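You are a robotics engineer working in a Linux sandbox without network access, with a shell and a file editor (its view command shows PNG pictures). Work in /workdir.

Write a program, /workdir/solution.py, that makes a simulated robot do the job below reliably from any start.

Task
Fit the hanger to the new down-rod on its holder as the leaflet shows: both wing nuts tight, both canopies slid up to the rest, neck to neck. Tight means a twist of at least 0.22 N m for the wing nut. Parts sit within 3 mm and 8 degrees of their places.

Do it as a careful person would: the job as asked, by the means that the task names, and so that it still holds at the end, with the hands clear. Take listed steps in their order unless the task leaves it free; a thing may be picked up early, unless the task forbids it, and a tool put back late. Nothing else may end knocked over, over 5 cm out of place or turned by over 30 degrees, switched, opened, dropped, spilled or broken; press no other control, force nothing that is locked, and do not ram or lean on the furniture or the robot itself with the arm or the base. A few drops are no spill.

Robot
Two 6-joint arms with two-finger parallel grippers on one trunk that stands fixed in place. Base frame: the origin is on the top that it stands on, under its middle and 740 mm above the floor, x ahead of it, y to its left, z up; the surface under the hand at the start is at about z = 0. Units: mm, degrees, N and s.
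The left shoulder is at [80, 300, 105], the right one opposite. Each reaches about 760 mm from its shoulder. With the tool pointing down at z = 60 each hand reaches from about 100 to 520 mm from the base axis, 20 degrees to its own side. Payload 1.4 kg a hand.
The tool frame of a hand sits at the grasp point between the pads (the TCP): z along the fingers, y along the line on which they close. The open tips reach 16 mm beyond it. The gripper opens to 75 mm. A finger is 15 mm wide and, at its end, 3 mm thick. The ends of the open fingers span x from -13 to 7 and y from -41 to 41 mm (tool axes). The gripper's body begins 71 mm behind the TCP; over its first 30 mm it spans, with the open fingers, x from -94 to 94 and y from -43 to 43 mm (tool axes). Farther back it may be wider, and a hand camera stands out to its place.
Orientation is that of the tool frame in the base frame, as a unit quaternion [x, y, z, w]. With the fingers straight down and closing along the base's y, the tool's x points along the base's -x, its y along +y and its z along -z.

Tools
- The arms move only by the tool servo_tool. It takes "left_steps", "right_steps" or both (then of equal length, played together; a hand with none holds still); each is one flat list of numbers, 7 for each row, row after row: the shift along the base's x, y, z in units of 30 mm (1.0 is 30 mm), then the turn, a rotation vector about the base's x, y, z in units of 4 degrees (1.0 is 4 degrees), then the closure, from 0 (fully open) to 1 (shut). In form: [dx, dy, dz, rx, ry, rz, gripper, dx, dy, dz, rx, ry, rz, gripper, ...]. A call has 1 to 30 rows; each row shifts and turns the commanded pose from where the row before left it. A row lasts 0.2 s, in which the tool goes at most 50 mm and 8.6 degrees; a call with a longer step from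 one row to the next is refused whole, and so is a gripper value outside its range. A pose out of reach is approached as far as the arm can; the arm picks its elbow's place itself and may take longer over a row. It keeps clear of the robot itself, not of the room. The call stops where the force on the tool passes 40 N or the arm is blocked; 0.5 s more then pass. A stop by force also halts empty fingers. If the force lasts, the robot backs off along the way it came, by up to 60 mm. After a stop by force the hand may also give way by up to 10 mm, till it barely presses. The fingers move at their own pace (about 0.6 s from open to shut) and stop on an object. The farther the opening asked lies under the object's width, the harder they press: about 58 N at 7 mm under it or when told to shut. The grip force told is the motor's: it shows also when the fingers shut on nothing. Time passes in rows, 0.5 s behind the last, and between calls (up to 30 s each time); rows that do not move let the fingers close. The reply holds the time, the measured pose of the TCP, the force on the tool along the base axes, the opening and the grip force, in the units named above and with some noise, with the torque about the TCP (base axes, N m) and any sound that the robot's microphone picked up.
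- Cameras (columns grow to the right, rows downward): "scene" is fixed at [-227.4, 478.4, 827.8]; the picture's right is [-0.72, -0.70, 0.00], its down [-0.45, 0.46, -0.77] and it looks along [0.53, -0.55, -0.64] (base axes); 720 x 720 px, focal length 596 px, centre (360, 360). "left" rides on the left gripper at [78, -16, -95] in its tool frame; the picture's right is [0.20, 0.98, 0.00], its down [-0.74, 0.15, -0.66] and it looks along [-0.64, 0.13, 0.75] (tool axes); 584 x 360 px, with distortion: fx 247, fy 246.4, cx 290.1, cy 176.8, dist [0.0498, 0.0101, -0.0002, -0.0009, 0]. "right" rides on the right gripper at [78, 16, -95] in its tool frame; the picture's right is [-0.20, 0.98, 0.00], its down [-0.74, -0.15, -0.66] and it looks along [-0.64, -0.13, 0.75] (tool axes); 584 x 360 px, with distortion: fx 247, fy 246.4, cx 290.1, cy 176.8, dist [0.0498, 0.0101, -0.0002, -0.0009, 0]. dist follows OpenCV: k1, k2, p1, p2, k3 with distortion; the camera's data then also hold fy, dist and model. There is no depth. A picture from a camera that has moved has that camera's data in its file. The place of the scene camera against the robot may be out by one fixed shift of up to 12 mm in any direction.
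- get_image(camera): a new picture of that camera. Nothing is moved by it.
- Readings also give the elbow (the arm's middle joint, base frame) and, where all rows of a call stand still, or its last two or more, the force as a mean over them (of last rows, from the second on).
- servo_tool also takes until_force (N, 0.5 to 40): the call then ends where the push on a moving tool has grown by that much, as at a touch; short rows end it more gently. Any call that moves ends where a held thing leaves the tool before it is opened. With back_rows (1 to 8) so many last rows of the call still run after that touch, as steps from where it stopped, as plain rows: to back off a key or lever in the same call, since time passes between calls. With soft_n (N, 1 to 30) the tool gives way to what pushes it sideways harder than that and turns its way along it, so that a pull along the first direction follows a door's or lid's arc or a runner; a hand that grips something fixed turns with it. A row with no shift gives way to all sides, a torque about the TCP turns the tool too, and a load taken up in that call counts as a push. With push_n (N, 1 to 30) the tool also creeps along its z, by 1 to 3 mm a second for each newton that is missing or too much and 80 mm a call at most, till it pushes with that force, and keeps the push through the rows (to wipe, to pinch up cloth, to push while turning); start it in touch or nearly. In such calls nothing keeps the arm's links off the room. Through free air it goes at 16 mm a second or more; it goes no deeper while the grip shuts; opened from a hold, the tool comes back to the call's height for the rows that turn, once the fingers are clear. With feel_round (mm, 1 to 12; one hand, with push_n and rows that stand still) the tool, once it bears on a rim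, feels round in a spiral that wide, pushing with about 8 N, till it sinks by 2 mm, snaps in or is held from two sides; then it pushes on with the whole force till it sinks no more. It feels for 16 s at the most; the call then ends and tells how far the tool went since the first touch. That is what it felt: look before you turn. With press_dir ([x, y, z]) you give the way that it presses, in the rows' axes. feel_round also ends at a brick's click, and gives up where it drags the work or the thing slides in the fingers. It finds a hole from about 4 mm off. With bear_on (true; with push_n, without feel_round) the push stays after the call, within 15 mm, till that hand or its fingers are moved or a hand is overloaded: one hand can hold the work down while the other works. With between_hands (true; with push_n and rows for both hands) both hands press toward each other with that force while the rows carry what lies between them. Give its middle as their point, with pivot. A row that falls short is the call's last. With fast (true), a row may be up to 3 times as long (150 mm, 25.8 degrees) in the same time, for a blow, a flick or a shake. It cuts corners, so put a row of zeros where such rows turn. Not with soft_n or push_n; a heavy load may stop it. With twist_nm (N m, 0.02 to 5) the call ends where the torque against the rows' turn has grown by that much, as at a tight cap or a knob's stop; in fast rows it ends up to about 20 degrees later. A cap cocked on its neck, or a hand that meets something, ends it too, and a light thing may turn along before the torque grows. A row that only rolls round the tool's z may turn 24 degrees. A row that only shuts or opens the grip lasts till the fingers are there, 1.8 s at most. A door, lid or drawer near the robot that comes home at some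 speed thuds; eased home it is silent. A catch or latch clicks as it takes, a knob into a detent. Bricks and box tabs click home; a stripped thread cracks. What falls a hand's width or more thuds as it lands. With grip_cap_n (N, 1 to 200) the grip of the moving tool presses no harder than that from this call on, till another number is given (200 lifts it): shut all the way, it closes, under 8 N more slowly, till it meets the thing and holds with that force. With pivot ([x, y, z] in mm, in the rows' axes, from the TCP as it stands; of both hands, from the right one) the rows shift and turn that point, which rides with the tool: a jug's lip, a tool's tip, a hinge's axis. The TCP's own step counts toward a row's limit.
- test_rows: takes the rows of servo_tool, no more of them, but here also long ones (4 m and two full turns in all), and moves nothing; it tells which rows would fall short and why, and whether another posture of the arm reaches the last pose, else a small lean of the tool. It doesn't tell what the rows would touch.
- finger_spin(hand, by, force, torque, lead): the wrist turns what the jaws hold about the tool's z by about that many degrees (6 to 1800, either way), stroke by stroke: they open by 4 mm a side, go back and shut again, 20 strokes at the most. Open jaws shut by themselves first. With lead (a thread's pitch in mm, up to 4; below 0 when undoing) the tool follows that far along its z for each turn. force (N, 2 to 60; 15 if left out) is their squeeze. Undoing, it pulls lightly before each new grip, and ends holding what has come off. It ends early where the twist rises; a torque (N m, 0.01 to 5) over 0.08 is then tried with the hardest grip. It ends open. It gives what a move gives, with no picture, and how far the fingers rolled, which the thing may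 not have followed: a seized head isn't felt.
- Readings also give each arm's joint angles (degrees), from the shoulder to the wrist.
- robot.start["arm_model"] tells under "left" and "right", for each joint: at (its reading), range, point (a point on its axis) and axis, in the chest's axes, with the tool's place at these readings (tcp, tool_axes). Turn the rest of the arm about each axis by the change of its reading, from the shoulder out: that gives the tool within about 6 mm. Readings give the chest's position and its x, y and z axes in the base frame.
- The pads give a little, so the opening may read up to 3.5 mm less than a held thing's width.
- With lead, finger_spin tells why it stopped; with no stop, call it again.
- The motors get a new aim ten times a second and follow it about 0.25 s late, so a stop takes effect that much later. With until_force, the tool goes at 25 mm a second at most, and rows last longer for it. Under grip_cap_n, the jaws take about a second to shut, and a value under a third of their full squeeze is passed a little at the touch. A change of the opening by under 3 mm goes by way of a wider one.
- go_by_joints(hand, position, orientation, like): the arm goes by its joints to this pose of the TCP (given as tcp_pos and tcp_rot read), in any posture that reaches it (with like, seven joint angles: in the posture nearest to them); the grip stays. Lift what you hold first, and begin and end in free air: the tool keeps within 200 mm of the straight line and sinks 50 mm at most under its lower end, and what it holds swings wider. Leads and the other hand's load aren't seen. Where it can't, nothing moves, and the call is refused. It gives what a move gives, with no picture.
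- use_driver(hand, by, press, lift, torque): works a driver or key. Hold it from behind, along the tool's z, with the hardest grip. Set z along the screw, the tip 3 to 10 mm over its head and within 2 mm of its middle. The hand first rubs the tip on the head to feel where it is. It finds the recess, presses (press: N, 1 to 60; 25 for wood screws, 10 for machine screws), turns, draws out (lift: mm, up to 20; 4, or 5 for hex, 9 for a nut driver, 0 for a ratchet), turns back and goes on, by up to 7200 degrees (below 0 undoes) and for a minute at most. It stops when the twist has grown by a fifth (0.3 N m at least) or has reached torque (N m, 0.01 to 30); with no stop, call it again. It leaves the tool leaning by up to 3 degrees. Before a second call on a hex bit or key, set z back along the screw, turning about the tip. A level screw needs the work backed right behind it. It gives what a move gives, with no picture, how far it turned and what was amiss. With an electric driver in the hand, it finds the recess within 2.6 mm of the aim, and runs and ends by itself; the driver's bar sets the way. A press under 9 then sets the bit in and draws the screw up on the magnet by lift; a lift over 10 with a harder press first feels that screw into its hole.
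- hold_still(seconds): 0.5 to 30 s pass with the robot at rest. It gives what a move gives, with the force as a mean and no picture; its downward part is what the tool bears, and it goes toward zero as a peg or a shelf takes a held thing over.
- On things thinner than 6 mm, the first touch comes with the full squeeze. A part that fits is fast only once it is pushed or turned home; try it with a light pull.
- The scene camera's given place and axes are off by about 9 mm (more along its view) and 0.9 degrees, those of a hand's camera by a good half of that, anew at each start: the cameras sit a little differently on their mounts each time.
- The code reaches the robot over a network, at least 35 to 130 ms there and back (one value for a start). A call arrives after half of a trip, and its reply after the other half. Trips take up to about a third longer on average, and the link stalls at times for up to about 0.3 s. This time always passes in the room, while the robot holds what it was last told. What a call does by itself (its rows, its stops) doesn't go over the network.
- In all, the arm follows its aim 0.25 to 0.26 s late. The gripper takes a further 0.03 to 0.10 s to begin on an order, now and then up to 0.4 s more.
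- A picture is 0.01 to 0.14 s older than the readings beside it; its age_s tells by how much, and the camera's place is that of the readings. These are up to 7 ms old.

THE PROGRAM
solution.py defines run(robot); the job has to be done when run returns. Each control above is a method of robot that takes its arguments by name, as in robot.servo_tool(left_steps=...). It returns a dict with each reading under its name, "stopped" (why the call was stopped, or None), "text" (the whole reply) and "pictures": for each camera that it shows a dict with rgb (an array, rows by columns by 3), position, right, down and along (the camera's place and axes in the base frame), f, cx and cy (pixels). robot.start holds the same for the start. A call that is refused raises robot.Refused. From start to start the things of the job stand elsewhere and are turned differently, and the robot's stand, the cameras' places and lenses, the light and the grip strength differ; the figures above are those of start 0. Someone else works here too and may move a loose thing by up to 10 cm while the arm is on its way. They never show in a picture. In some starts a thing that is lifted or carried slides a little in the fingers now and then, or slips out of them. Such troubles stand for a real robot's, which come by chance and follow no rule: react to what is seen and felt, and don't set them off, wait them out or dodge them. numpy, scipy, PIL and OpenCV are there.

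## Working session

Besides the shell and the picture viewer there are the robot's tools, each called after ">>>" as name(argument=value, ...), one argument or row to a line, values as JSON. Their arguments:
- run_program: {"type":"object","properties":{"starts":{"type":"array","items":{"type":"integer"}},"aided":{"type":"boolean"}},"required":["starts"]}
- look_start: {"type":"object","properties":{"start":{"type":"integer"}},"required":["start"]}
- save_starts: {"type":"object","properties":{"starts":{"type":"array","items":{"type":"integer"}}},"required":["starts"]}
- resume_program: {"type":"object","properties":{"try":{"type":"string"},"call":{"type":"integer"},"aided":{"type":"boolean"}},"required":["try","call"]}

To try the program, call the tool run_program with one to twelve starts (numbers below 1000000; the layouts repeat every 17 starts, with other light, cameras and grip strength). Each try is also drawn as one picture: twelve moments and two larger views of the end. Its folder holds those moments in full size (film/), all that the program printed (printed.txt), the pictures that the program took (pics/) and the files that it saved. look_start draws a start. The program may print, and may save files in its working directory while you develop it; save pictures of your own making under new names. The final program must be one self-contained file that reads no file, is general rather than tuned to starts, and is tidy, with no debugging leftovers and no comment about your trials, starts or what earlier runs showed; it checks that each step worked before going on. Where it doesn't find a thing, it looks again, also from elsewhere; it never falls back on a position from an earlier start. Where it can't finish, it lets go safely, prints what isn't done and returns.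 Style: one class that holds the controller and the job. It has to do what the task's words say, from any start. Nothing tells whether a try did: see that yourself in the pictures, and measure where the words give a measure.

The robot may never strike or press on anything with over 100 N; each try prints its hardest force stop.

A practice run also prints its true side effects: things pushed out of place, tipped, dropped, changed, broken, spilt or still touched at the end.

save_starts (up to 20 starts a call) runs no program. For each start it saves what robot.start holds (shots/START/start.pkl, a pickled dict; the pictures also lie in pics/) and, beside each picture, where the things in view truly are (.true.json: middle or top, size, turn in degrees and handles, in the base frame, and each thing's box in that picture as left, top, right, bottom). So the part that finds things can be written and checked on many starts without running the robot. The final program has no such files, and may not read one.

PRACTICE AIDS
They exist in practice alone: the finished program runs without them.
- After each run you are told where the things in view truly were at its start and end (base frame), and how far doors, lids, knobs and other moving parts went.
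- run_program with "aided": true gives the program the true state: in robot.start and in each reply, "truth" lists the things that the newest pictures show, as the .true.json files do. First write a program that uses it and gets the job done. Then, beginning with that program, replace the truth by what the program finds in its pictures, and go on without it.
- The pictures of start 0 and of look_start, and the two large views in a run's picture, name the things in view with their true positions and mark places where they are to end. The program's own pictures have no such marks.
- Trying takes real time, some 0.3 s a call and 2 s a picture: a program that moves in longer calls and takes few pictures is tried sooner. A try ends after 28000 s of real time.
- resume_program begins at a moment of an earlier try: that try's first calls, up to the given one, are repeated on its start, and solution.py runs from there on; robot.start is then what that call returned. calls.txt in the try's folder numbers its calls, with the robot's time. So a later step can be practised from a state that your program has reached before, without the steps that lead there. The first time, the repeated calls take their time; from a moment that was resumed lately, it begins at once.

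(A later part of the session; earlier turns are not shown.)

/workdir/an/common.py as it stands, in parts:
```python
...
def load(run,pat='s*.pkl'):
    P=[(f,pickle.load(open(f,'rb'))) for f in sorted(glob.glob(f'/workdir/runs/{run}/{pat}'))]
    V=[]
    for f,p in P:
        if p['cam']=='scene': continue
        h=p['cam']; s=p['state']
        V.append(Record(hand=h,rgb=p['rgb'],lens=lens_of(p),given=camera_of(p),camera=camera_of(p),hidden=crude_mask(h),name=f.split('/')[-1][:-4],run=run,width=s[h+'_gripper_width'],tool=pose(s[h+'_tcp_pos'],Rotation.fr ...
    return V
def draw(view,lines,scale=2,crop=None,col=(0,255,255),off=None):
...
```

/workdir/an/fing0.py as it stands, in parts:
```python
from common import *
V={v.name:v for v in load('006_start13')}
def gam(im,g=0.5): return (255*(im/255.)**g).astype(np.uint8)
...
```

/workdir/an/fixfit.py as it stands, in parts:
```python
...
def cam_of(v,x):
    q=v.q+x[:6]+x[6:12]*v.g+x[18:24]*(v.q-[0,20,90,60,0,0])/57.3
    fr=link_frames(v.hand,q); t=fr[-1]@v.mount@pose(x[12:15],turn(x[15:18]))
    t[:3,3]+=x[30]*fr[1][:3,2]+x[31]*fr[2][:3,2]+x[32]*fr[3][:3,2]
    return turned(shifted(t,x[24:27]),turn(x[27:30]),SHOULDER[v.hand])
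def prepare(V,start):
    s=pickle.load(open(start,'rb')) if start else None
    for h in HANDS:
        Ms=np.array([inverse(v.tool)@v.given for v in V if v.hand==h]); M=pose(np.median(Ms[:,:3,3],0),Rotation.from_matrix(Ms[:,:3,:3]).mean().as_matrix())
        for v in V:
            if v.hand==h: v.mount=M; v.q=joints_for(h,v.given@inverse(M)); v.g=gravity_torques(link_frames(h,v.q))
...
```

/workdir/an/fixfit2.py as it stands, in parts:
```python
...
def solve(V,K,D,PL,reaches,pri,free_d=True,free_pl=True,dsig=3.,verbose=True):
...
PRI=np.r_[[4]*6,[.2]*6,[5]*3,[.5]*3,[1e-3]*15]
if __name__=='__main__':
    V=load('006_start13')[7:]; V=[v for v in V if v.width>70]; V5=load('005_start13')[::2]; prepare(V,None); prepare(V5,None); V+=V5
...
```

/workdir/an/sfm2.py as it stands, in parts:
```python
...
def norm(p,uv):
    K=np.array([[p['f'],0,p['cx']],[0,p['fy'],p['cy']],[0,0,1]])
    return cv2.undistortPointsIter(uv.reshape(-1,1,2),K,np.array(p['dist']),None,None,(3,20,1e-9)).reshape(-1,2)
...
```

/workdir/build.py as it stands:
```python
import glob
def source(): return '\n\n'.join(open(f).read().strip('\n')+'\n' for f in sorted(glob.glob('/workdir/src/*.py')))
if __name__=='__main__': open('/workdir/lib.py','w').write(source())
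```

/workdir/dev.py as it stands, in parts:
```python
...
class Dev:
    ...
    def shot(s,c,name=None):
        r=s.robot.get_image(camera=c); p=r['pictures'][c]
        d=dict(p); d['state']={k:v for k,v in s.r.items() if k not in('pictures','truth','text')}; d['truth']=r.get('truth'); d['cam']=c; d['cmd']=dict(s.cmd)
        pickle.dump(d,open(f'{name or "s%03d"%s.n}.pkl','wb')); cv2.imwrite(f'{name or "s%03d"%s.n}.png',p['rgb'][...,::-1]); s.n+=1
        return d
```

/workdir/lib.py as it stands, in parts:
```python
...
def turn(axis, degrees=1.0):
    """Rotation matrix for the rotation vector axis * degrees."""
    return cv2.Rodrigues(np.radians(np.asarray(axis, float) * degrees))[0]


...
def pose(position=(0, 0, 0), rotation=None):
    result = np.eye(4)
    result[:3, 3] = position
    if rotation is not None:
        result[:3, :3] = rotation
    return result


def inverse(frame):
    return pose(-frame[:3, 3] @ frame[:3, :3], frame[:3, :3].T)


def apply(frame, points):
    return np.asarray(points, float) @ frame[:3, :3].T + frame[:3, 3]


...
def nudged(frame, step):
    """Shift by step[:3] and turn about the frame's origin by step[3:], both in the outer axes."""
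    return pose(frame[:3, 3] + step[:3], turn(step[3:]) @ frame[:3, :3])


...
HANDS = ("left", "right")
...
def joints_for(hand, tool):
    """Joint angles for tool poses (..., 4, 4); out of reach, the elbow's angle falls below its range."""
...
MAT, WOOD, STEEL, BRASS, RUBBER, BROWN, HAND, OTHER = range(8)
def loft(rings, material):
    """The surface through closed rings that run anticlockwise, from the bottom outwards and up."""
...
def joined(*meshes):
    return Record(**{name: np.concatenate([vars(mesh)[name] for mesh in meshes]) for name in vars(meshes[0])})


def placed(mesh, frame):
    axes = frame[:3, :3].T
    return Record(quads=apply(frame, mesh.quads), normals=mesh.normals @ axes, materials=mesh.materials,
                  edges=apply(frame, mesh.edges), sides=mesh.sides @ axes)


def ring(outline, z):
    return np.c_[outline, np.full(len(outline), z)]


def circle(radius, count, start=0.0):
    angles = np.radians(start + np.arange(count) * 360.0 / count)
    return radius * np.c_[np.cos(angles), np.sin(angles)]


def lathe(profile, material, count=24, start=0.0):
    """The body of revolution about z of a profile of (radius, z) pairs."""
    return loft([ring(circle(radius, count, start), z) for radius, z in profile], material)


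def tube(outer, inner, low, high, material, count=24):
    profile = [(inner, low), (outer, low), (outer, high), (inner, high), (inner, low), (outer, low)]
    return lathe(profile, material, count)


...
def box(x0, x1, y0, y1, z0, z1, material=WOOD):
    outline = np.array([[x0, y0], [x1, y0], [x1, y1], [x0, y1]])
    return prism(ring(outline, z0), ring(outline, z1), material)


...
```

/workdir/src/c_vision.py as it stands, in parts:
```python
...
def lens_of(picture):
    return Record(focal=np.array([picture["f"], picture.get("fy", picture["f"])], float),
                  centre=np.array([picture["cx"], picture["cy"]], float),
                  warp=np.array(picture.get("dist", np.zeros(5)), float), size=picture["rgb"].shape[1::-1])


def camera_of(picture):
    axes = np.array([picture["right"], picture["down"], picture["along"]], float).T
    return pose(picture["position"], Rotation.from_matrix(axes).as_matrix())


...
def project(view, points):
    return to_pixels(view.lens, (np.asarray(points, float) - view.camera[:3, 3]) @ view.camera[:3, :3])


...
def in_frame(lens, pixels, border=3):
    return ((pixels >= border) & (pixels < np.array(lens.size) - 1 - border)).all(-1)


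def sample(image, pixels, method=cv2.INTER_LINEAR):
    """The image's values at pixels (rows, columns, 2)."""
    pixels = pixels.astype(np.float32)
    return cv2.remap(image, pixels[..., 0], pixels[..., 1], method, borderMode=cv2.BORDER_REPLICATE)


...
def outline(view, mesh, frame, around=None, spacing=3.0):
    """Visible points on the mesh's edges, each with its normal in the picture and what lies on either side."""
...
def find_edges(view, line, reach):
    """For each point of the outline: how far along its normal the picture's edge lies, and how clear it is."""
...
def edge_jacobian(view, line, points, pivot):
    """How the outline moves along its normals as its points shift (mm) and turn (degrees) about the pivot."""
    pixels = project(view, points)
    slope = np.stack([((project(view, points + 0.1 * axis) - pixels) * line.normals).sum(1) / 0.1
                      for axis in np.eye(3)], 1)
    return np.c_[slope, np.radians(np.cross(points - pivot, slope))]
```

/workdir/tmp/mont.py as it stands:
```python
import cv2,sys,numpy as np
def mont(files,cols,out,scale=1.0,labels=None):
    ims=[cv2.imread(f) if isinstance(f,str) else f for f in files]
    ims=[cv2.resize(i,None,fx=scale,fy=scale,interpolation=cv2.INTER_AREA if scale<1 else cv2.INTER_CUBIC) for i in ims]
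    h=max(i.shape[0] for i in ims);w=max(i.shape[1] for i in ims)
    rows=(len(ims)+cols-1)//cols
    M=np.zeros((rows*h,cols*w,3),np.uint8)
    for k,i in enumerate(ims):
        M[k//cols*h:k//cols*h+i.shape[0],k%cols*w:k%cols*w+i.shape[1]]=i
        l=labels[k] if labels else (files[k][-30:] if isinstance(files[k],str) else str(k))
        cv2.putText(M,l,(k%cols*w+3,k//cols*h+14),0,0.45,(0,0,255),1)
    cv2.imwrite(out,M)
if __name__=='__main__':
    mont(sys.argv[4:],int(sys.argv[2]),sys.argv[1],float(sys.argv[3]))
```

View /workdir/tmp/a.png

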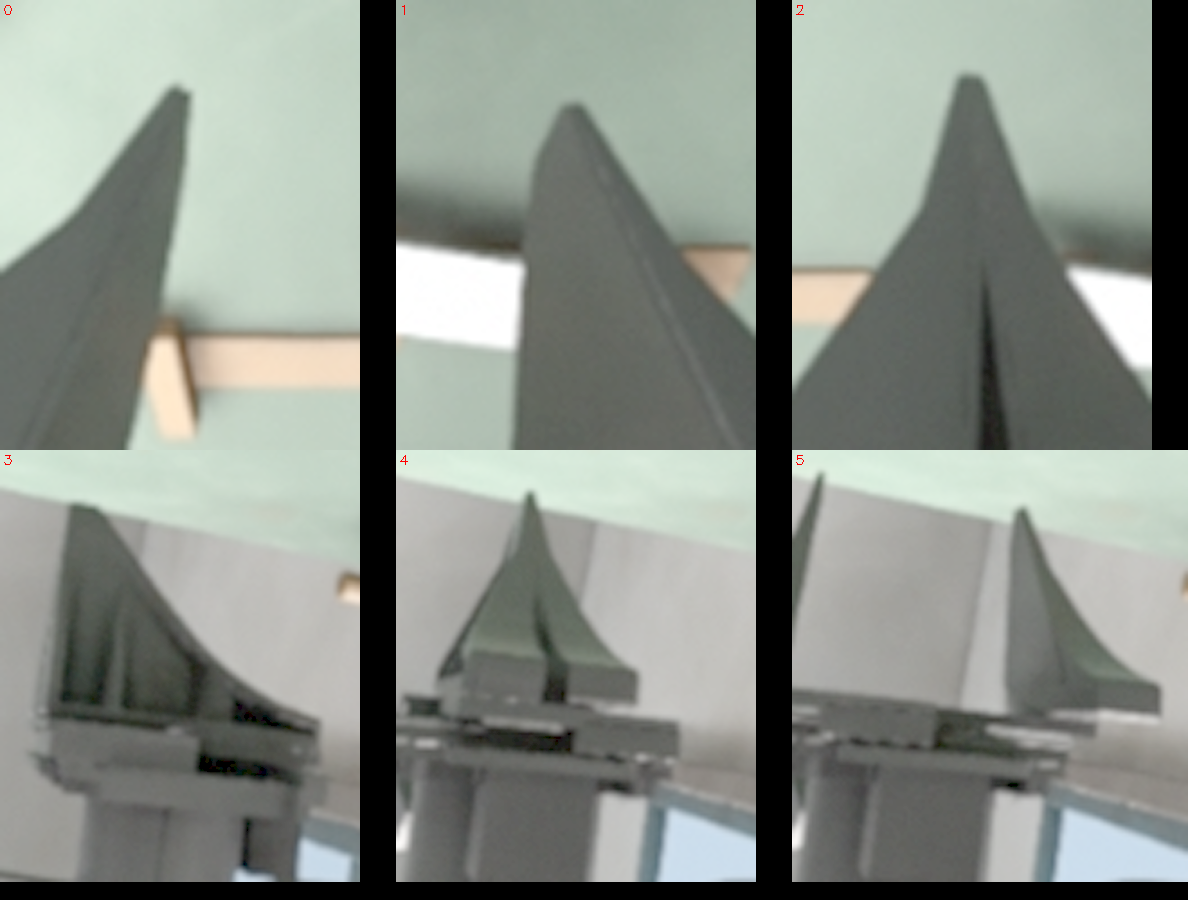

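```bash
cd /workdir; cat >> src/c_vision.py <<'E'


def edge_field(view, blur):
    """The direction of the picture's edges as a doubled angle, of length 1 on a clear edge, spread by blur pixels."""
    if blur not in view.fields:
        if 0 not in view.fields:
            colours = cv2.GaussianBlur(view.rgb.astype(np.float32), (0, 0), 0.8)
            floor = (colours.mean(2) * 0.025 + 1.5) ** 2
            mixed = cv2.transform(colours, np.array([[1 / 3, 1 / 3, 1 / 3], [1.4, -1.4, 0], [0, 1, -1]]))
            dx, dy = (cv2.Sobel(mixed, -1, k, 1 - k, scale=1 / 8) for k in (1, 0))
            xx, xy, yy = (dx * dx).sum(2), (dx * dy).sum(2), (dy * dy).sum(2)
            peak = cv2.dilate(xx + yy, np.ones((3, 3)))
            view.fields[0] = np.dstack([xx - yy, 2 * xy]) / (peak + floor)[..., None]
            if view.hidden is not None:
                view.fields[0][view.hidden > 0] = 0
        if blur:
            view.fields[blur] = cv2.GaussianBlur(view.fields[0], (0, 0), blur) * np.hypot(1, blur)
    return view.fields[blur]


def edge_scores(view, points, normals, blur):
    """How well edges run through the points (trials, count, 3) across these normals, for each point."""
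    pixels = project(view, points)
    field = sample(edge_field(view, blur), pixels)
    doubled = np.stack([normals[..., 0] ** 2 - normals[..., 1] ** 2, 2 * normals[..., 0] * normals[..., 1]], -1)
    return np.minimum((field * doubled).sum(-1), 1) * in_frame(view.lens, pixels, 1)


def lattice(*axes):
    return np.stack(np.meshgrid(*axes, indexing="ij"), -1).reshape(-1, len(axes))


def subset(line, keep):
    return Record(**{name: values[keep] for name, values in vars(line).items()})
E
sed -i "s/hidden=crude_mask(h),/hidden=crude_mask(h),fields={},/" an/common.py
cat > an/fing1.py <<'E'
from common import *
ZS=np.array([16,12,4,-8,-20,-32,-44,-56.])
F0=np.array([[[2,-5,0,1.6],[2.3,-8,0,2.3],[3,-13,0,3.8],[4,-21,0,6.5],[5,-31,.5,11],[6,-43,1,16],[7,-60,2,21],[8,-85,3,24]]]*2,float)
def fingers(F,w):
    out=[]
    for s,f in zip((-1,1),F):
        R=[]
        for z,(xf,xb,g,t) in zip(ZS,f):
            a,b=sorted((s*(w/2+g),s*(w/2+t))); R.append([[xb,a,z],[xf,a,z],[xf,b,z],[xb,b,z]])
        R=np.array(R[::-1]); out.append(loft(np.r_[R,R[-1:]*0+R[-1].mean(0)],HAND))
    return joined(*out)
NOM={}
def sets():
    S={}
    for run in('006_start13','006_start47'):
        V=load(run)
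        for v in V:
            if 1<=int(v.name[1:])<=7 or 32<=int(v.name[1:])<=38: S.setdefault((run,v.hand),[]).append(v)
    for f in sorted(glob.glob('/workdir/shots/*/start.pkl')):
        s=pickle.load(open(f,'rb'))
        for h in HANDS:
            p=s['pictures'][h]; S[(f.split('/')[-2],h)]=[Record(hand=h,rgb=p['rgb'],lens=lens_of(p),given=camera_of(p),fields={},width=s[h+'_gripper_width'],tool=pose(s[h+'_tcp_pos'],Rotation.from_quat(s[h+'_tcp_rot']).as_matrix()))]
    for h in HANDS:
        Ms=np.array([inverse(v.tool)@v.given for k in S if k[1]==h for v in S[k]]); NOM[h]=pose(np.median(Ms[:,:3,3],0),Rotation.from_matrix(Ms[:,:3,:3]).mean().as_matrix())
    for k in S:
        for v in S[k]: v.hidden=None; v.camera=NOM[k[1]]
    return S
def sil(v,m):
    l=outline(v,m,np.eye(4)); return subset(l,(l.materials[:,0]!=l.materials[:,1])&(l.points[:,2]>-45))
if __name__=='__main__':
    S=sets(); print(NOM); F=F0.copy(); M={}
    G=lattice(*[np.arange(-14,14.1,1.5)]*3)
    for k in S:
        sc=0
        for v in S[k]:
            l=sil(v,fingers(F,v.width)); l=subset(l,l.points[:,2]>-25); sc=sc+edge_scores(v,l.points-G[:,None],l.normals,3).mean(1)
        M[k]=np.r_[G[sc.argmax()],0,0,0]
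    keys=list(S); n=6*len(keys)+F.size
    D2=np.zeros((0,F.size)); idx=np.arange(F.size).reshape(F.shape); rows=[]
    for s in range(2):
        for j in range(4):
            for i in range(1,7):
                r=np.zeros(F.size); r[idx[s,i-1:i+2,j]]=[1,-2,1]; rows.append(r/1.5)
            if j==2:
                for i in range(4): r=np.zeros(F.size); r[idx[s,i,j]]=20; rows.append(r)
    for i in range(8):
        for j in range(4): r=np.zeros(F.size); r[idx[:,i,j]]=[1,-1]; rows.append(r/(.1 if i<3 else .5))
    D2=np.array(rows)
    for reach in (10,8,8,6,6,4,4,3,2,2):
        As=[];rs=[];ws=[]
        m0=fingers(F,30); 
        for i,k in enumerate(keys):
            for v in S[k]:
                v.camera=nudged(NOM[k[1]],M[k]); m=fingers(F,v.width); l=v.line=sil(v,m); off,w=find_edges(v,l,reach); J=edge_jacobian(v,l,l.points,v.camera[:3,3])
                A=np.zeros((len(off),n)); A[:,6*i:6*i+6]=-J
                if not As: 
                    F+=np.random.normal(0,1e-3,F.shape)
                Z_=l.points[:,2]; side=(l.points[:,1]>0).astype(int); 
                for s in range(2):
                    f=F[s]; itp=lambda j:np.interp(Z_,ZS[::-1],f[::-1,j]); W=np.array([np.interp(Z_,ZS[::-1],np.eye(8)[a][::-1]) for a in range(8)]).T*(side==s)[:,None]
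                    a=np.clip((l.points[:,0]-itp(1))/(itp(0)-itp(1)),0,1); b=np.clip((np.abs(l.points[:,1])-v.width/2-itp(2))/(itp(3)-itp(2)),0,1); sg=2*s-1
                    for j,c in enumerate((a*J[:,0],(1-a)*J[:,0],(1-b)*sg*J[:,1],b*sg*J[:,1])): A[:,6*len(keys)+idx[s,:,j]]+=W*c[:,None]
                As.append(A);rs.append(off);ws.append(w)
        A=np.concatenate(As);r=np.concatenate(rs);w0=np.concatenate(ws)
        sig=np.r_[np.tile([4,4,4,.5,.5,.5],len(keys)),[4]*F.size]; cur=np.r_[np.concatenate([M[k] for k in keys]),(F-F0).ravel()]
        P=np.diag(1/sig**2); P[-F.size:,-F.size:]+=D2.T@D2; dx=np.zeros(n)
        for it in range(6):
            e=r-A@dx; s=max(.4,reach/2*.7**it); w=w0/(1+(e/s)**2)**2/max(2,reach/2)**2
            dx=np.linalg.solve((A*w[:,None]).T@A+P,A.T@(w*r)-P@cur)
        for i,k in enumerate(keys): M[k]=M[k]+dx[6*i:6*i+6]
        F+=dx[-F.size:].reshape(F.shape); e=r-A@dx; print(reach,np.median(np.abs(e[w0>.5])).round(2),(np.abs(e[w0>.5])<.5).mean().round(2))
    print(np.c_[ZS,F[0],F[1]])
    for h in HANDS: a=np.array([M[k] for k in keys if k[1]==h]); print(h,a.mean(0),a.std(0))
    for k in keys[:4]: print(k,M[k])
    pickle.dump((F,M,NOM),open('fing.pk','wb'))
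    mont([draw(v,[v.line],1.5,(100,100,480,300)) for v in (S[keys[0]][0],S[keys[0]][5],S[keys[3]][2],S[keys[6]][0],S[keys[9]][0],S[keys[12]][0])],2,'/workdir/tmp/a.png')
E
cd an; time python fing1.py
```

```text
{'left': array([[  0.2 ,  -0.74,  -0.64,  77.61],
       [  0.98,   0.15,   0.13, -16.13],
       [  0.  ,  -0.66,   0.75, -95.36],
       [  0.  ,   0.  ,   0.  ,   1.  ]]), 'right': array([[ -0.2 ,  -0.74,  -0.64,  77.78],
       [  0.98,  -0.15,  -0.13,  16.72],
       [ -0.  ,  -0.66,   0.75, -94.54],
       [  0.  ,   0.  ,   0.  ,   1.  ]])}
10 0.26 0.75
8 0.22 0.8
8 0.22 0.8
6 0.19 0.84
6 0.19 0.83
4 0.16 0.87
4 0.15 0.87
3 0.15 0.87
2 0.15 0.87
2 0.15 0.87
[[ 16.     5.12  -4.61   0.01   2.78   5.13  -4.61   0.01   2.78]
 [ 12.     5.38  -9.14   0.     3.37   5.38  -9.14   0.     3.38]
 [  4.     5.56 -15.87  -0.01   4.72   5.56 -15.87  -0.     4.73]
 [ -8.     5.39 -25.19   0.02   6.72   5.39 -25.18   0.02   6.81]
 [-20.     5.72 -36.51   1.1   10.84   5.71 -36.46   1.12  10.85]
 [-32.     5.78 -47.9    1.92  15.89   5.8  -47.89   1.93  15.88]
 [-44.     5.8  -62.99   3.21  20.94   5.8  -63.     3.22  20.9 ]
 [-56.     6.17 -85.96   4.31  24.05   6.17 -85.96   4.31  24.05]]
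left [ 1.43 -0.41  0.37 -0.06  0.04 -0.  ] [4.25 3.02 3.74 0.23 0.14 0.12]
right [ 0.09  0.57  1.28  0.03 -0.01 -0.01] [3.74 2.95 3.66 0.24 0.12 0.18]
('006_start13', 'left') [ 3.07 -5.4  -5.24 -0.04  0.29 -0.1 ]
('006_start13', 'right') [-2.58 -2.75 -4.1  -0.01  0.    0.  ]
('006_start47', 'left') [-4.88 -2.31  2.53  0.57  0.34  0.01]
('006_start47', 'right') [-4.39 -1.27  3.55  0.19 -0.03  0.16]
real	0m27.441s
user	0m24.432s
sys	0m2.806s
```

View /workdir/tmp/a.png

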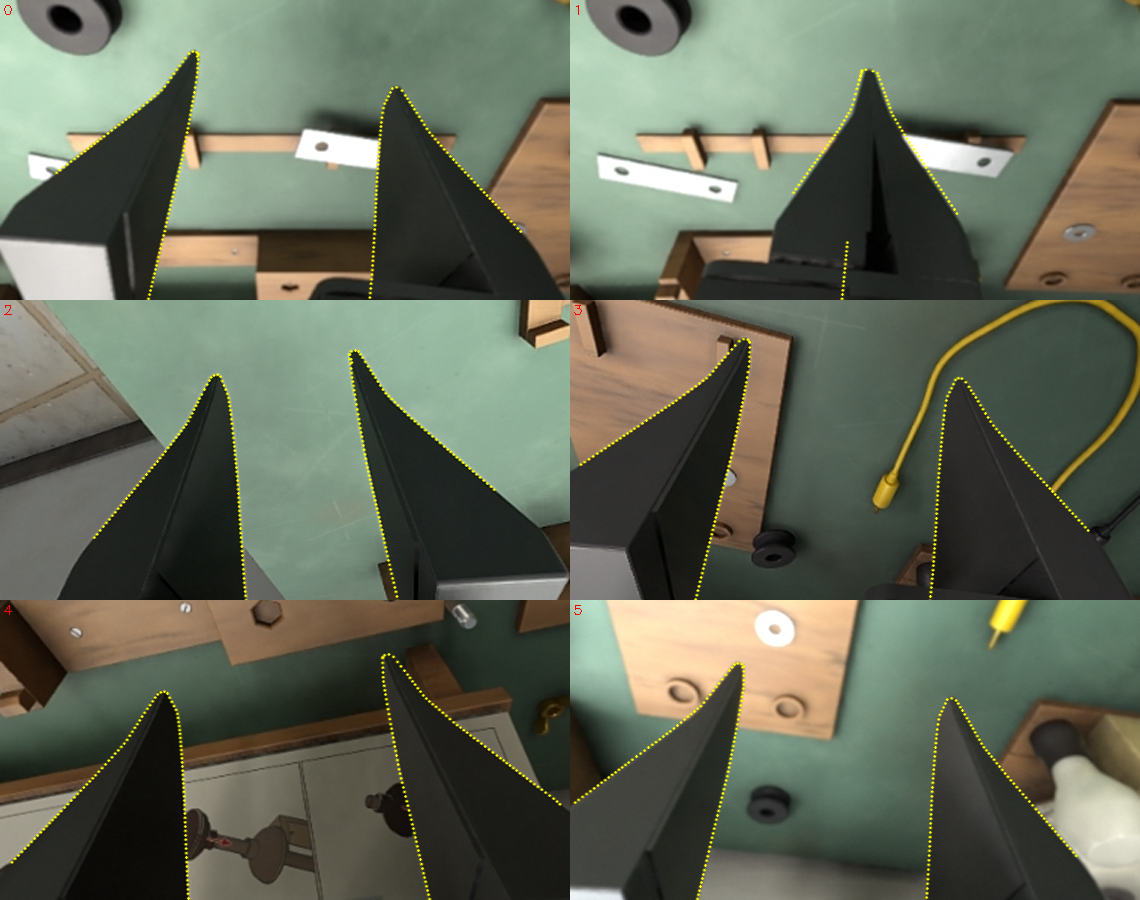

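```bash
cd /workdir; cat > an/z.py <<'E'
from common import *
K,D,PL=pickle.load(open('fit1.pk','rb'))
from fixfit import cam_of,prepare
V=load('006_start13'); prepare(V,None)
for v in V: v.camera=cam_of(v,K[('13',v.hand)])
def best(p,n,r,minang=0):
    out=[]
    for v in V:
        px=project(v,np.array(p,float)); d=np.linalg.norm(v.camera[:3,3]-p)
        if in_frame(v.lens,px,15) and v.hidden[int(px[1]),int(px[0])]==0 and (np.array(p)-v.camera[:3,3])@v.camera[:3,2]>0: out.append((((p-v.camera[:3,3])@v.camera[:3,2]),v,px))
    out.sort(key=lambda t:t[0]); ims=[]
    for d,v,px in out[:n]:
        s=r*247/d; im=draw(v,[],195/(2*int(s)),(px[0]-int(s),px[1]-int(s),px[0]+int(s),px[1]+int(s))); ims.append((255*(im/255.)**.7).astype(np.uint8))
    return ims
ims=best([455.5,306.8,39],3,16)+best([455.5,243.4,39],3,16)+best([335,592,21],3,30)+best([214,378,9],3,28)+best([226,141,9],3,30)+best([355,493,9],1,20)+best([490,350,9],2,25)+best([449,-34,26],4,60)+best([519,-225,50],2,130)
mont(ims,6,'/workdir/tmp/a.png')
E
cd an; python z.py
```

```text
(no output)
```

View /workdir/tmp/a.png

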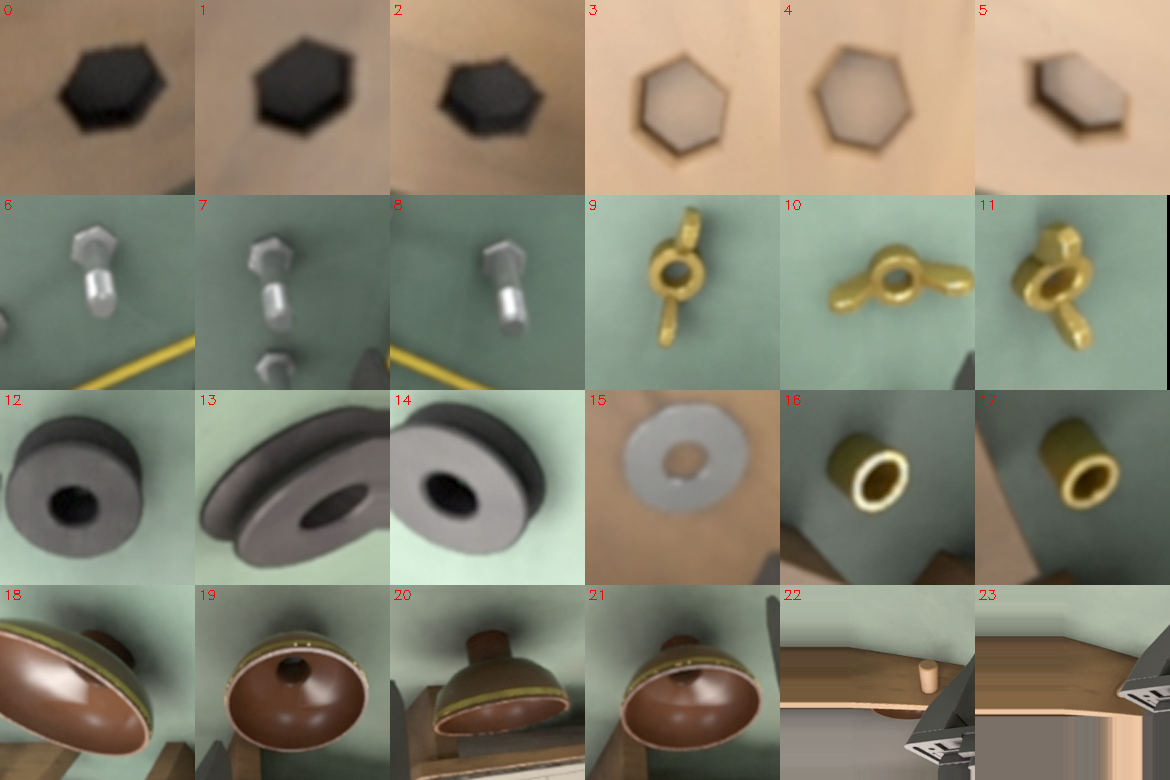

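```bash
cd /workdir; cat > an/z.py <<'E'
from common import *
ims=[]
for run,f in (('006_start13',sorted(glob.glob('/workdir/runs/006_start13/s*.pkl'))[-1]),):
    p=pickle.load(open(f,'rb')); v=Record(rgb=p['rgb'],lens=lens_of(p),camera=camera_of(p)); s=p['state']
    for h in HANDS:
        T=pose(s[h+'_tcp_pos'],Rotation.from_quat(s[h+'_tcp_rot']).as_matrix()); c=project(v,apply(T,[0,0,-80]))
        pts=project(v,apply(T,[[0,0,0],[78,16*(1 if h=='right' else -1),-95],[-44,0,-166.7],[-94,43,-71],[-94,-43,-71]]))
        im=draw(v,[pts],2.6,(c[0]-110,c[1]-110,c[0]+110,c[1]+110)); ims.append((255*(im/255.)**.6).astype(np.uint8))
mont(ims,2,'/workdir/tmp/a.png')
E
cd an; python z.py
```

```text
(no output)
```

View /workdir/tmp/a.png

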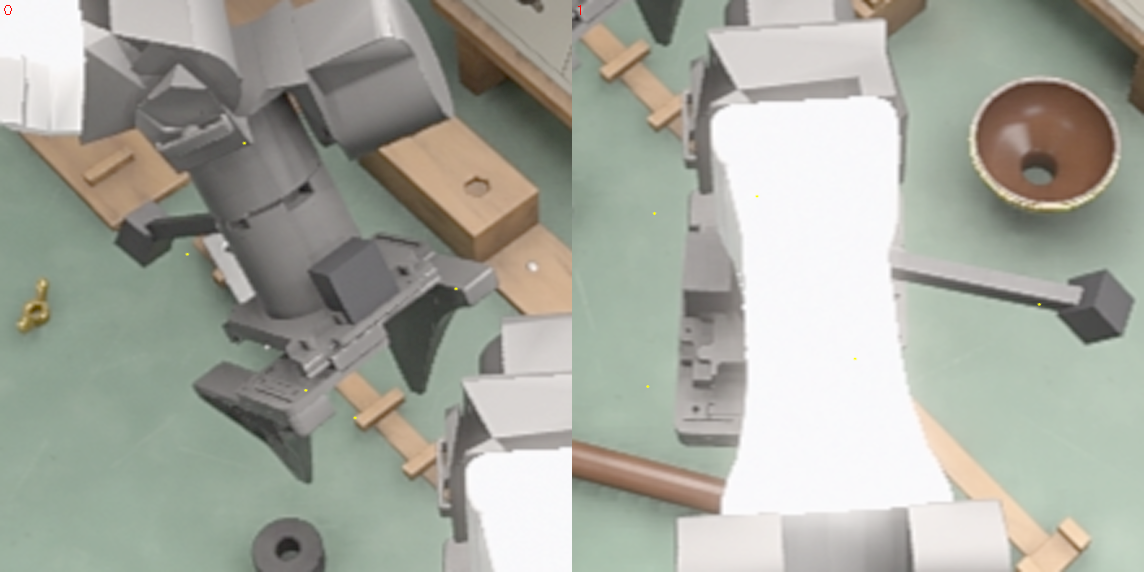

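```bash
cd /workdir; cat tmp/plot.py; cat > an/z.py <<'E'
from common import *
for run in('006_start13','006_start47'):
    log=pickle.load(open(f'/workdir/runs/{run}/steps.pk','rb'))
    C=np.array([joints_for('left',pose(*c)) for c,m,f in log]); Mq=np.array([joints_for('left',pose(*m)) for c,m,f in log])
    E=C-Mq; print(run, C[0]); print('min',E.min(0),'max',E.max(0))
    im=np.full((6*130,1150,3),255,np.uint8)
    for j in range(6):
        for A,col in((C,(0,0,255)),(Mq,(255,0,0))):
            y=A[:120,j]-C[:120,j].mean(); pts=np.c_[np.arange(120)*9+20,65+130*j-y*(20 if j<4 else 60)].astype(np.int32); cv2.polylines(im,[pts],False,col,1,cv2.LINE_AA)
    cv2.imwrite('/workdir/tmp/a.png',im)
E
cd an; python z.py; grep -n "joint angles" -m2 ../runs/007_start2/printed.txt; tail -20 ../runs/007_start2/printed.txt
```

```text
import cv2,numpy as np
def plot(series,w=500,h=200,title=''):
    im=np.full((h,w,3),255,np.uint8); a=np.concatenate([np.asarray(s,float) for s in series]); lo,hi=a.min(),a.max()+1e-9
    for s,c in zip(series,((255,0,0),(0,0,255),(0,150,0),(0,150,200),(150,0,150),(0,0,0))):
        s=np.asarray(s,float); pts=np.c_[np.linspace(5,w-5,len(s)),h-8-(s-lo)/(hi-lo)*(h-26)].astype(np.int32); cv2.polylines(im,[pts],False,c,1,cv2.LINE_AA)
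    cv2.putText(im,f'{title} {lo:.2f}..{hi:.2f}',(30,13),0,.45,(0,0,0)); return im
006_start13 [-16.32 -10.06 124.01  66.04  -0.     0.07]
min [-0.3  -0.43 -0.25 -0.84 -0.26 -1.41] max [0.37 0.23 0.44 0.73 0.07 1.56]
006_start47 [-16.32 -10.06 124.01  66.04  -0.     0.07]
min [-0.46 -0.4  -0.69 -1.11 -0.38 -1.79] max [0.47 0.89 0.53 0.49 0.01 1.12]
36:left_joint angles: [0.3, 24.7, 0.0, 74.3, 80.5, 89.5, 0.8]
45:right_joint angles: [0.8, 22.4, 0.0, 76.7, 71.2, 90.0, 0.6]
left_tcp_rot: [-0.004, 1.0, -0.004, 0.004]
left_contact_force: [0.8, -0.3, 0.5]
left_mean force: [0.39, -0.4, 0.22]
left_torque: [-0.02, 0.02, 0.02]
left_gripper_width: 74.9
left_gripper_force: 0.1
left_joint angles: [0.3, 24.7, 0.0, 74.3, 80.5, 89.5, 0.8]
left_elbow: [190.8, 300.8, 345.3]
right_tcp_pos: [428.9, -294.5, 125.4]
right_tcp_rot: [-0.002, 0.996, 0.001, 0.085]
right_contact_force: [2.1, 0.4, 1.7]
right_mean force: [2.99, 0.02, 1.88]
right_torque: [0.0, 0.09, -0.01]
right_gripper_width: 75.1
right_gripper_force: 0.0
right_joint angles: [0.8, 22.4, 0.0, 76.7, 71.2, 90.0, 0.6]
right_elbow: [179.6, -298.6, 350.4]
right joints allow a turn about the tool's z of: [120.0, -120.0]
chest position: [-0.1, 0.2, 105.0]
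chest axes: [[1.0, 0.0, 0.0], [0.0, 1.0, 0.0], [0.0, 0.0, 1.0]]
```

View /workdir/tmp/a.png

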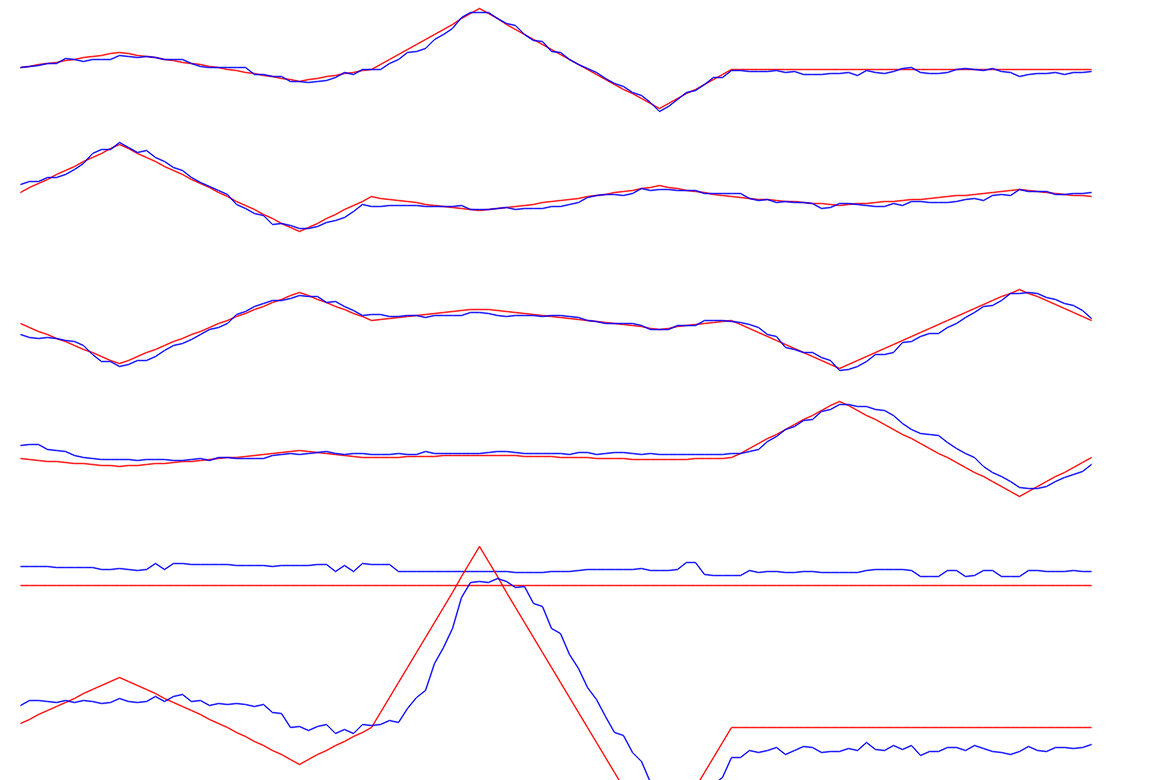

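```bash
cd /workdir
cat > src/b_models.py <<'E'
# --------------------------------------------------------------------------
# Solids (boxes and upright cylinders) for clearance checks
# --------------------------------------------------------------------------


def block(x0, x1, y0, y1, z0, z1, frame=np.eye(4), is_round=False):
    """One row: middle, axes, half sizes and whether it is round about its z."""
    low, high = np.array([x0, y0, z0], float), np.array([x1, y1, z1], float)
    return np.r_[apply(frame, (low + high) / 2), frame[:3, :3].T.ravel(), np.abs(high - low) / 2, is_round][None]


def drum(radius, low, high, frame=np.eye(4)):
    return block(-radius, radius, -radius, radius, low, high, frame, True)


def moved(solids, frame):
    axes = solids[:, 3:12].reshape(-1, 3, 3) @ frame[:3, :3].T
    return np.c_[apply(frame, solids[:, :3]), axes.reshape(-1, 9), solids[:, 12:]]


def distances(solids, points):
    """Signed distances (solids, points)."""
    axes = solids[:, 3:12].reshape(-1, 3, 3).astype(np.float32)
    local = np.abs(axes @ points.T.astype(np.float32) - axes @ solids[:, :3, None].astype(np.float32))
    is_round = solids[:, 15] > 0
    local[is_round, 0] = np.hypot(local[is_round, 0], local[is_round, 1])
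    local[is_round, 1] = -1e3
    local -= solids[:, 12:15, None].astype(np.float32)
    return np.sqrt((np.maximum(local, 0) ** 2).sum(1)) + np.minimum(local.max(1), 0)


def beads(start, end, radius, count):
    return np.c_[np.linspace(start, end, count), np.full(count, radius)]


# --------------------------------------------------------------------------
# The gripper, in the tool's frame
# --------------------------------------------------------------------------

TIP = 16.0
OPEN = 75.0
# Sections of a finger: z, front x, back x, inner and outer face from the jaw's plane.
FINGER = np.array([[-56, 6.2, -86.0, 4.3, 24.0], [-44, 5.8, -63.0, 3.2, 20.9], [-32, 5.8, -47.9, 1.9, 15.9],
                   [-20, 5.7, -36.5, 1.1, 10.8], [-8, 5.4, -25.2, 0.0, 6.8], [4, 5.55, -15.9, 0.0, 4.7],
                   [12, 5.4, -9.1, 0.0, 3.4], [TIP, 5.1, -4.6, 0.0, 2.8]])
BODY_BALLS = np.concatenate([
    beads([-84, -36, -78], [-4, -36, -78], 16, 4), beads([-84, 36, -78], [-4, 36, -78], 16, 4),
    beads([-84, 0, -78], [-4, 0, -78], 16, 4), beads([-44, 0, -105], [-44, 0, -175], 36, 3),
    [[-80, 0, -105, 22]], beads([0, 0, -135], [55, 0, -115], 15, 3)])
LINK_BALLS = ((1, beads([0, 0, 130], [0, 0, 264], 48, 3)), (2, beads([-60, 0, 40], [-60, 0, 245], 42, 5)),
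              (3, beads([-40, 0, 10], [0, 0, 74], 42, 3)))


def finger_mesh(width):
    fingers = []
    for side in (-1, 1):
        rings = []
        for z, front, back, inner, outer in FINGER:
            low, high = sorted((side * (width / 2 + inner), side * (width / 2 + outer)))
            rings.append(ring([[back, low], [front, low], [front, high], [back, high]], z))
        fingers.append(loft(rings + [rings[-1] * 0 + rings[-1].mean(0)], HAND))
    return joined(*fingers)


def finger_balls():
    """Balls (x, y from the jaw's plane, z, radius) over one finger."""
    balls = []
    for z in (TIP, 13, 10, 6, 2, -3, -9, -16, -24, -33, -44, -56, -64):
        front, back, inner, outer = (np.interp(z, FINGER[:, 0], column) for column in FINGER.T[1:])
        count = int((front - back) / (4 + (TIP - z) / 5)) + 2
        balls += [beads([back, y, z], [front, y, z], max(0, -z - 3) / 16, count) for y in (inner, outer)]
    return np.concatenate(balls)


FINGER_BALLS = finger_balls()


def gripper_balls(hand, width):
    finger = FINGER_BALLS + [0, width / 2, 0, 0]
    camera = [[85, -18 if hand == "left" else 18, -103, 20]]
    return np.concatenate([finger, finger * [1, -1, 1, 1], BODY_BALLS, camera])


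# --------------------------------------------------------------------------
# The bench, in a frame on the table under the holder's outer pocket
# --------------------------------------------------------------------------

PITCH = 63.4
HOLDER_TOP = 39.0
POCKET_DEPTH = 3.0


def plate_with_hole(x, y0, y1, low, high, hole, floor, material):
    """A block of half width x with an upright hole down to the floor; the hole's outline starts towards +x."""
    middle, count = hole.mean(0), len(hole)
    corners = np.array([[x, middle[1]], [x, y1], [-x, y1], [-x, middle[1]], [-x, y0], [x, y0], [x, middle[1]]])
    marks = np.round(np.array([0, 0.14, 0.36, 0.5, 0.64, 0.86, 1]) * count)
    rim = np.stack([np.interp(np.arange(count), marks, column) for column in corners.T], 1)
    rings = [ring(hole, low), ring(rim, low), ring(rim, high), ring(hole, high), ring(hole, floor)]
    return loft(rings + [ring(rim, low) if floor == low else ring(hole * 0 + middle, floor)], material)
E
cat > an/cad.py <<'E'
from common import *
def pocket(y,y0,y1,d):
    m=plate_with_hole(d['hw'],y0,y1,0,d['hh'],circle(d['paf']/np.sqrt(3),6)+[0,y],d['hh']-d['pd'],WOOD); m.materials[-6:]=STEEL; return m
def shapes(d):
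    w=d['hw']; s=d['sp']
    holder=joined(pocket(0,-s/2,d['hy1'],d),pocket(-s,d['hy0'],-s/2,d),box(-w,w,d['ry1'],d['hy0'],0,d['hb']),box(-w,w,d['ry0'],d['ry1'],0,d['rh']),
        *[box(*sorted((k*d['ci'],k*d['co'])),d['ry0'],d['ry1'],d['rh'],d['ch']) for k in(-1,1)])
    tray=joined(box(-d['tx'],d['tx'],-d['ty'],d['ty'],0,d['th']),
        *[box(d['rx0'],d['rx1'],k*d['rby']-d['rbw'],k*d['rby']+d['rbw'],d['th'],d['rbh']) for k in(-1,1)],
        *[placed(tube(d['gro'],d['gri'],d['th'],d['grh'],WOOD,16),pose((d['grx'],k*d['gry'],0))) for k in(-1,1)])
    rack=joined(box(-d['sw'],d['sw'],-d['sl'],d['sl'],0,d['sh']),*[box(-d['sx'],d['sx'],k*y-d['st'],k*y+d['st'],0,d['sz']) for k in(-1,1) for y in (d['s1'],d['s2'])])
    cradle=joined(box(-d['cw'],d['cw'],-d['cy'],d['cy'],0,d['cz']),*[box(-d['cx'],d['cx'],k*d['cy']-d['ct'],k*d['cy']+d['ct'],0,d['cb']) for k in(-1,1)],
        *[box(*sorted((j*d['cxi'],j*d['cx'])),k*d['cy']-d['ct'],k*d['cy']+d['ct'],d['cb'],d['cc']) for k in(-1,1) for j in(-1,1)])
    board=joined(box(0,d['bt'],-d['by'],d['by'],0,d['bh']),*[placed(lathe([(0,0),(d['pr'],0),(d['pr'],d['pl']),(0,d['pl'])],WOOD,16),pose((0,k*d['py'],d['pz']),turn(Y,-d['pa']))) for k in(-1,1)])
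    return dict(holder=holder,tray=tray,rack=rack,cradle=cradle,board=board)
def frame(p): return pose((p[0],p[1],0),turn(Z,p[2]))
E
cat > an/z.py <<'E'
from cad import *
K,D,PL=pickle.load(open('fit1.pk','rb')); print(D,PL)
from fixfit import cam_of,prepare
V=load('006_start13')+load('005_start13'); prepare(V,None)
D.update(pd=3,gro=12,gri=9,grh=12,by=90,pl=70); PL['board'][1]=-222
S=shapes(D); W=joined(*[placed(S[k],frame(PL[k])) for k in S]); ims=[]
for v in V:
    v.camera=cam_of(v,K[('13',v.hand)])
    px=project(v,np.array([[519,-310,40],[519,-130,40.]]))
    if in_frame(v.lens,px,5).all() and v.hand=='right' and px[:,1].max()<270: ims.append(draw(v,[outline(v,W,np.eye(4))],1,(0,0,584,270)))
print(len(ims)); mont(ims[:6],2,'/workdir/tmp/a.png')
E
cd an; python z.py
```

```text
{'hw': np.float64(25.531203178973158), 'hh': np.float64(38.975705477601096), 'paf': np.float64(14.527732447714948), 'pd': np.float64(1.4671249468079952), 'sp': np.float64(63.38175336103395), 'hy1': np.float64(27.334988102031033), 'hy0': np.float64(-90.84582362304424), 'hb': np.float64(7.034861382270188), 'ry1': np.float64(-203.82134987168072), 'ry0': np.float64(-217.53072281033522), 'rh': np.float64(42.976735186040344), 'ci': np.float64(10.570879599135854), 'co': np.float64(19.542380782094472), 'ch': np.float64(53.61416935889513), 'tx': np.float64(120.73040192747659), 'ty': np.float64(74.18899035786322), 'th': np.float64(6.587965572489938), 'rx0': np.float64(-112.03375799835948), 'rx1': np.float64(-79.3203767648922), 'rby': np.float64(37.786816353422196), 'rbw': np.float64(3.8436297615317288), 'rbh': np.float64(15.283094020310154), 'gro': np.float64(9.989942131415905), 'gri': np.float64(9.751628607954771), 'grh': np.float64(8.070689844422525), 'grx': np.float64(93.9045327996022), 'gry': np.float64(37.73638970444481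), 'sw': np.float64(7.802468205804979), 'sl': np.float64(129.01901353356624), 'sh': np.float64(2.7859997147848867), 'sx': np.float64(15.866364695630152), 'st': np.float64(3.5439130452724643), 'sz': np.float64(11.392860217667348), 's1': np.float64(47.61531732803209), 's2': np.float64(91.83064657955045), 'cw': np.float64(7.308042586447586), 'cy': np.float64(95.1451926994937), 'cz': np.float64(3.9132914077244485), 'cx': np.float64(18.737375261900375), 'ct': np.float64(7.849969349950678), 'cb': np.float64(7.843367155129407), 'cxi': np.float64(11.228874191427622), 'cc': np.float64(16.427474399829457), 'bt': np.float64(13.066662557272265), 'by': np.float64(100.74319248032398), 'bh': np.float64(76.8895179388227), 'pr': np.float64(8.599417882178937), 'pl': np.float64(55.303644553780536), 'py': np.float64(50.320472110330186), 'pz': np.float64(54.19828833932944), 'pa': np.float64(79.98559140678555)} {'holder': [np.float64(455.5175490952872), np.float64(306.7531032123232), np.float64(1.0072561585940832e-05)], 'tray': [np.float64(402.8483514623326), np.float64(468.33133212924747), np.float64(-1.3261460268900676e-05)], 'rack': [np.float64(321.9602931356362), np.float64(224.5989230262387), np.float64(1.387760890610083e-06)], 'cradle': [np.float64(296.8314030636162), np.float64(-91.9802463193195), np.float64(-3.396639218124869e-06)], 'board': [np.float64(518.8467460009787), np.float64(-231.73611095771327), np.float64(1.0520439110970511e-06)]}
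8
```

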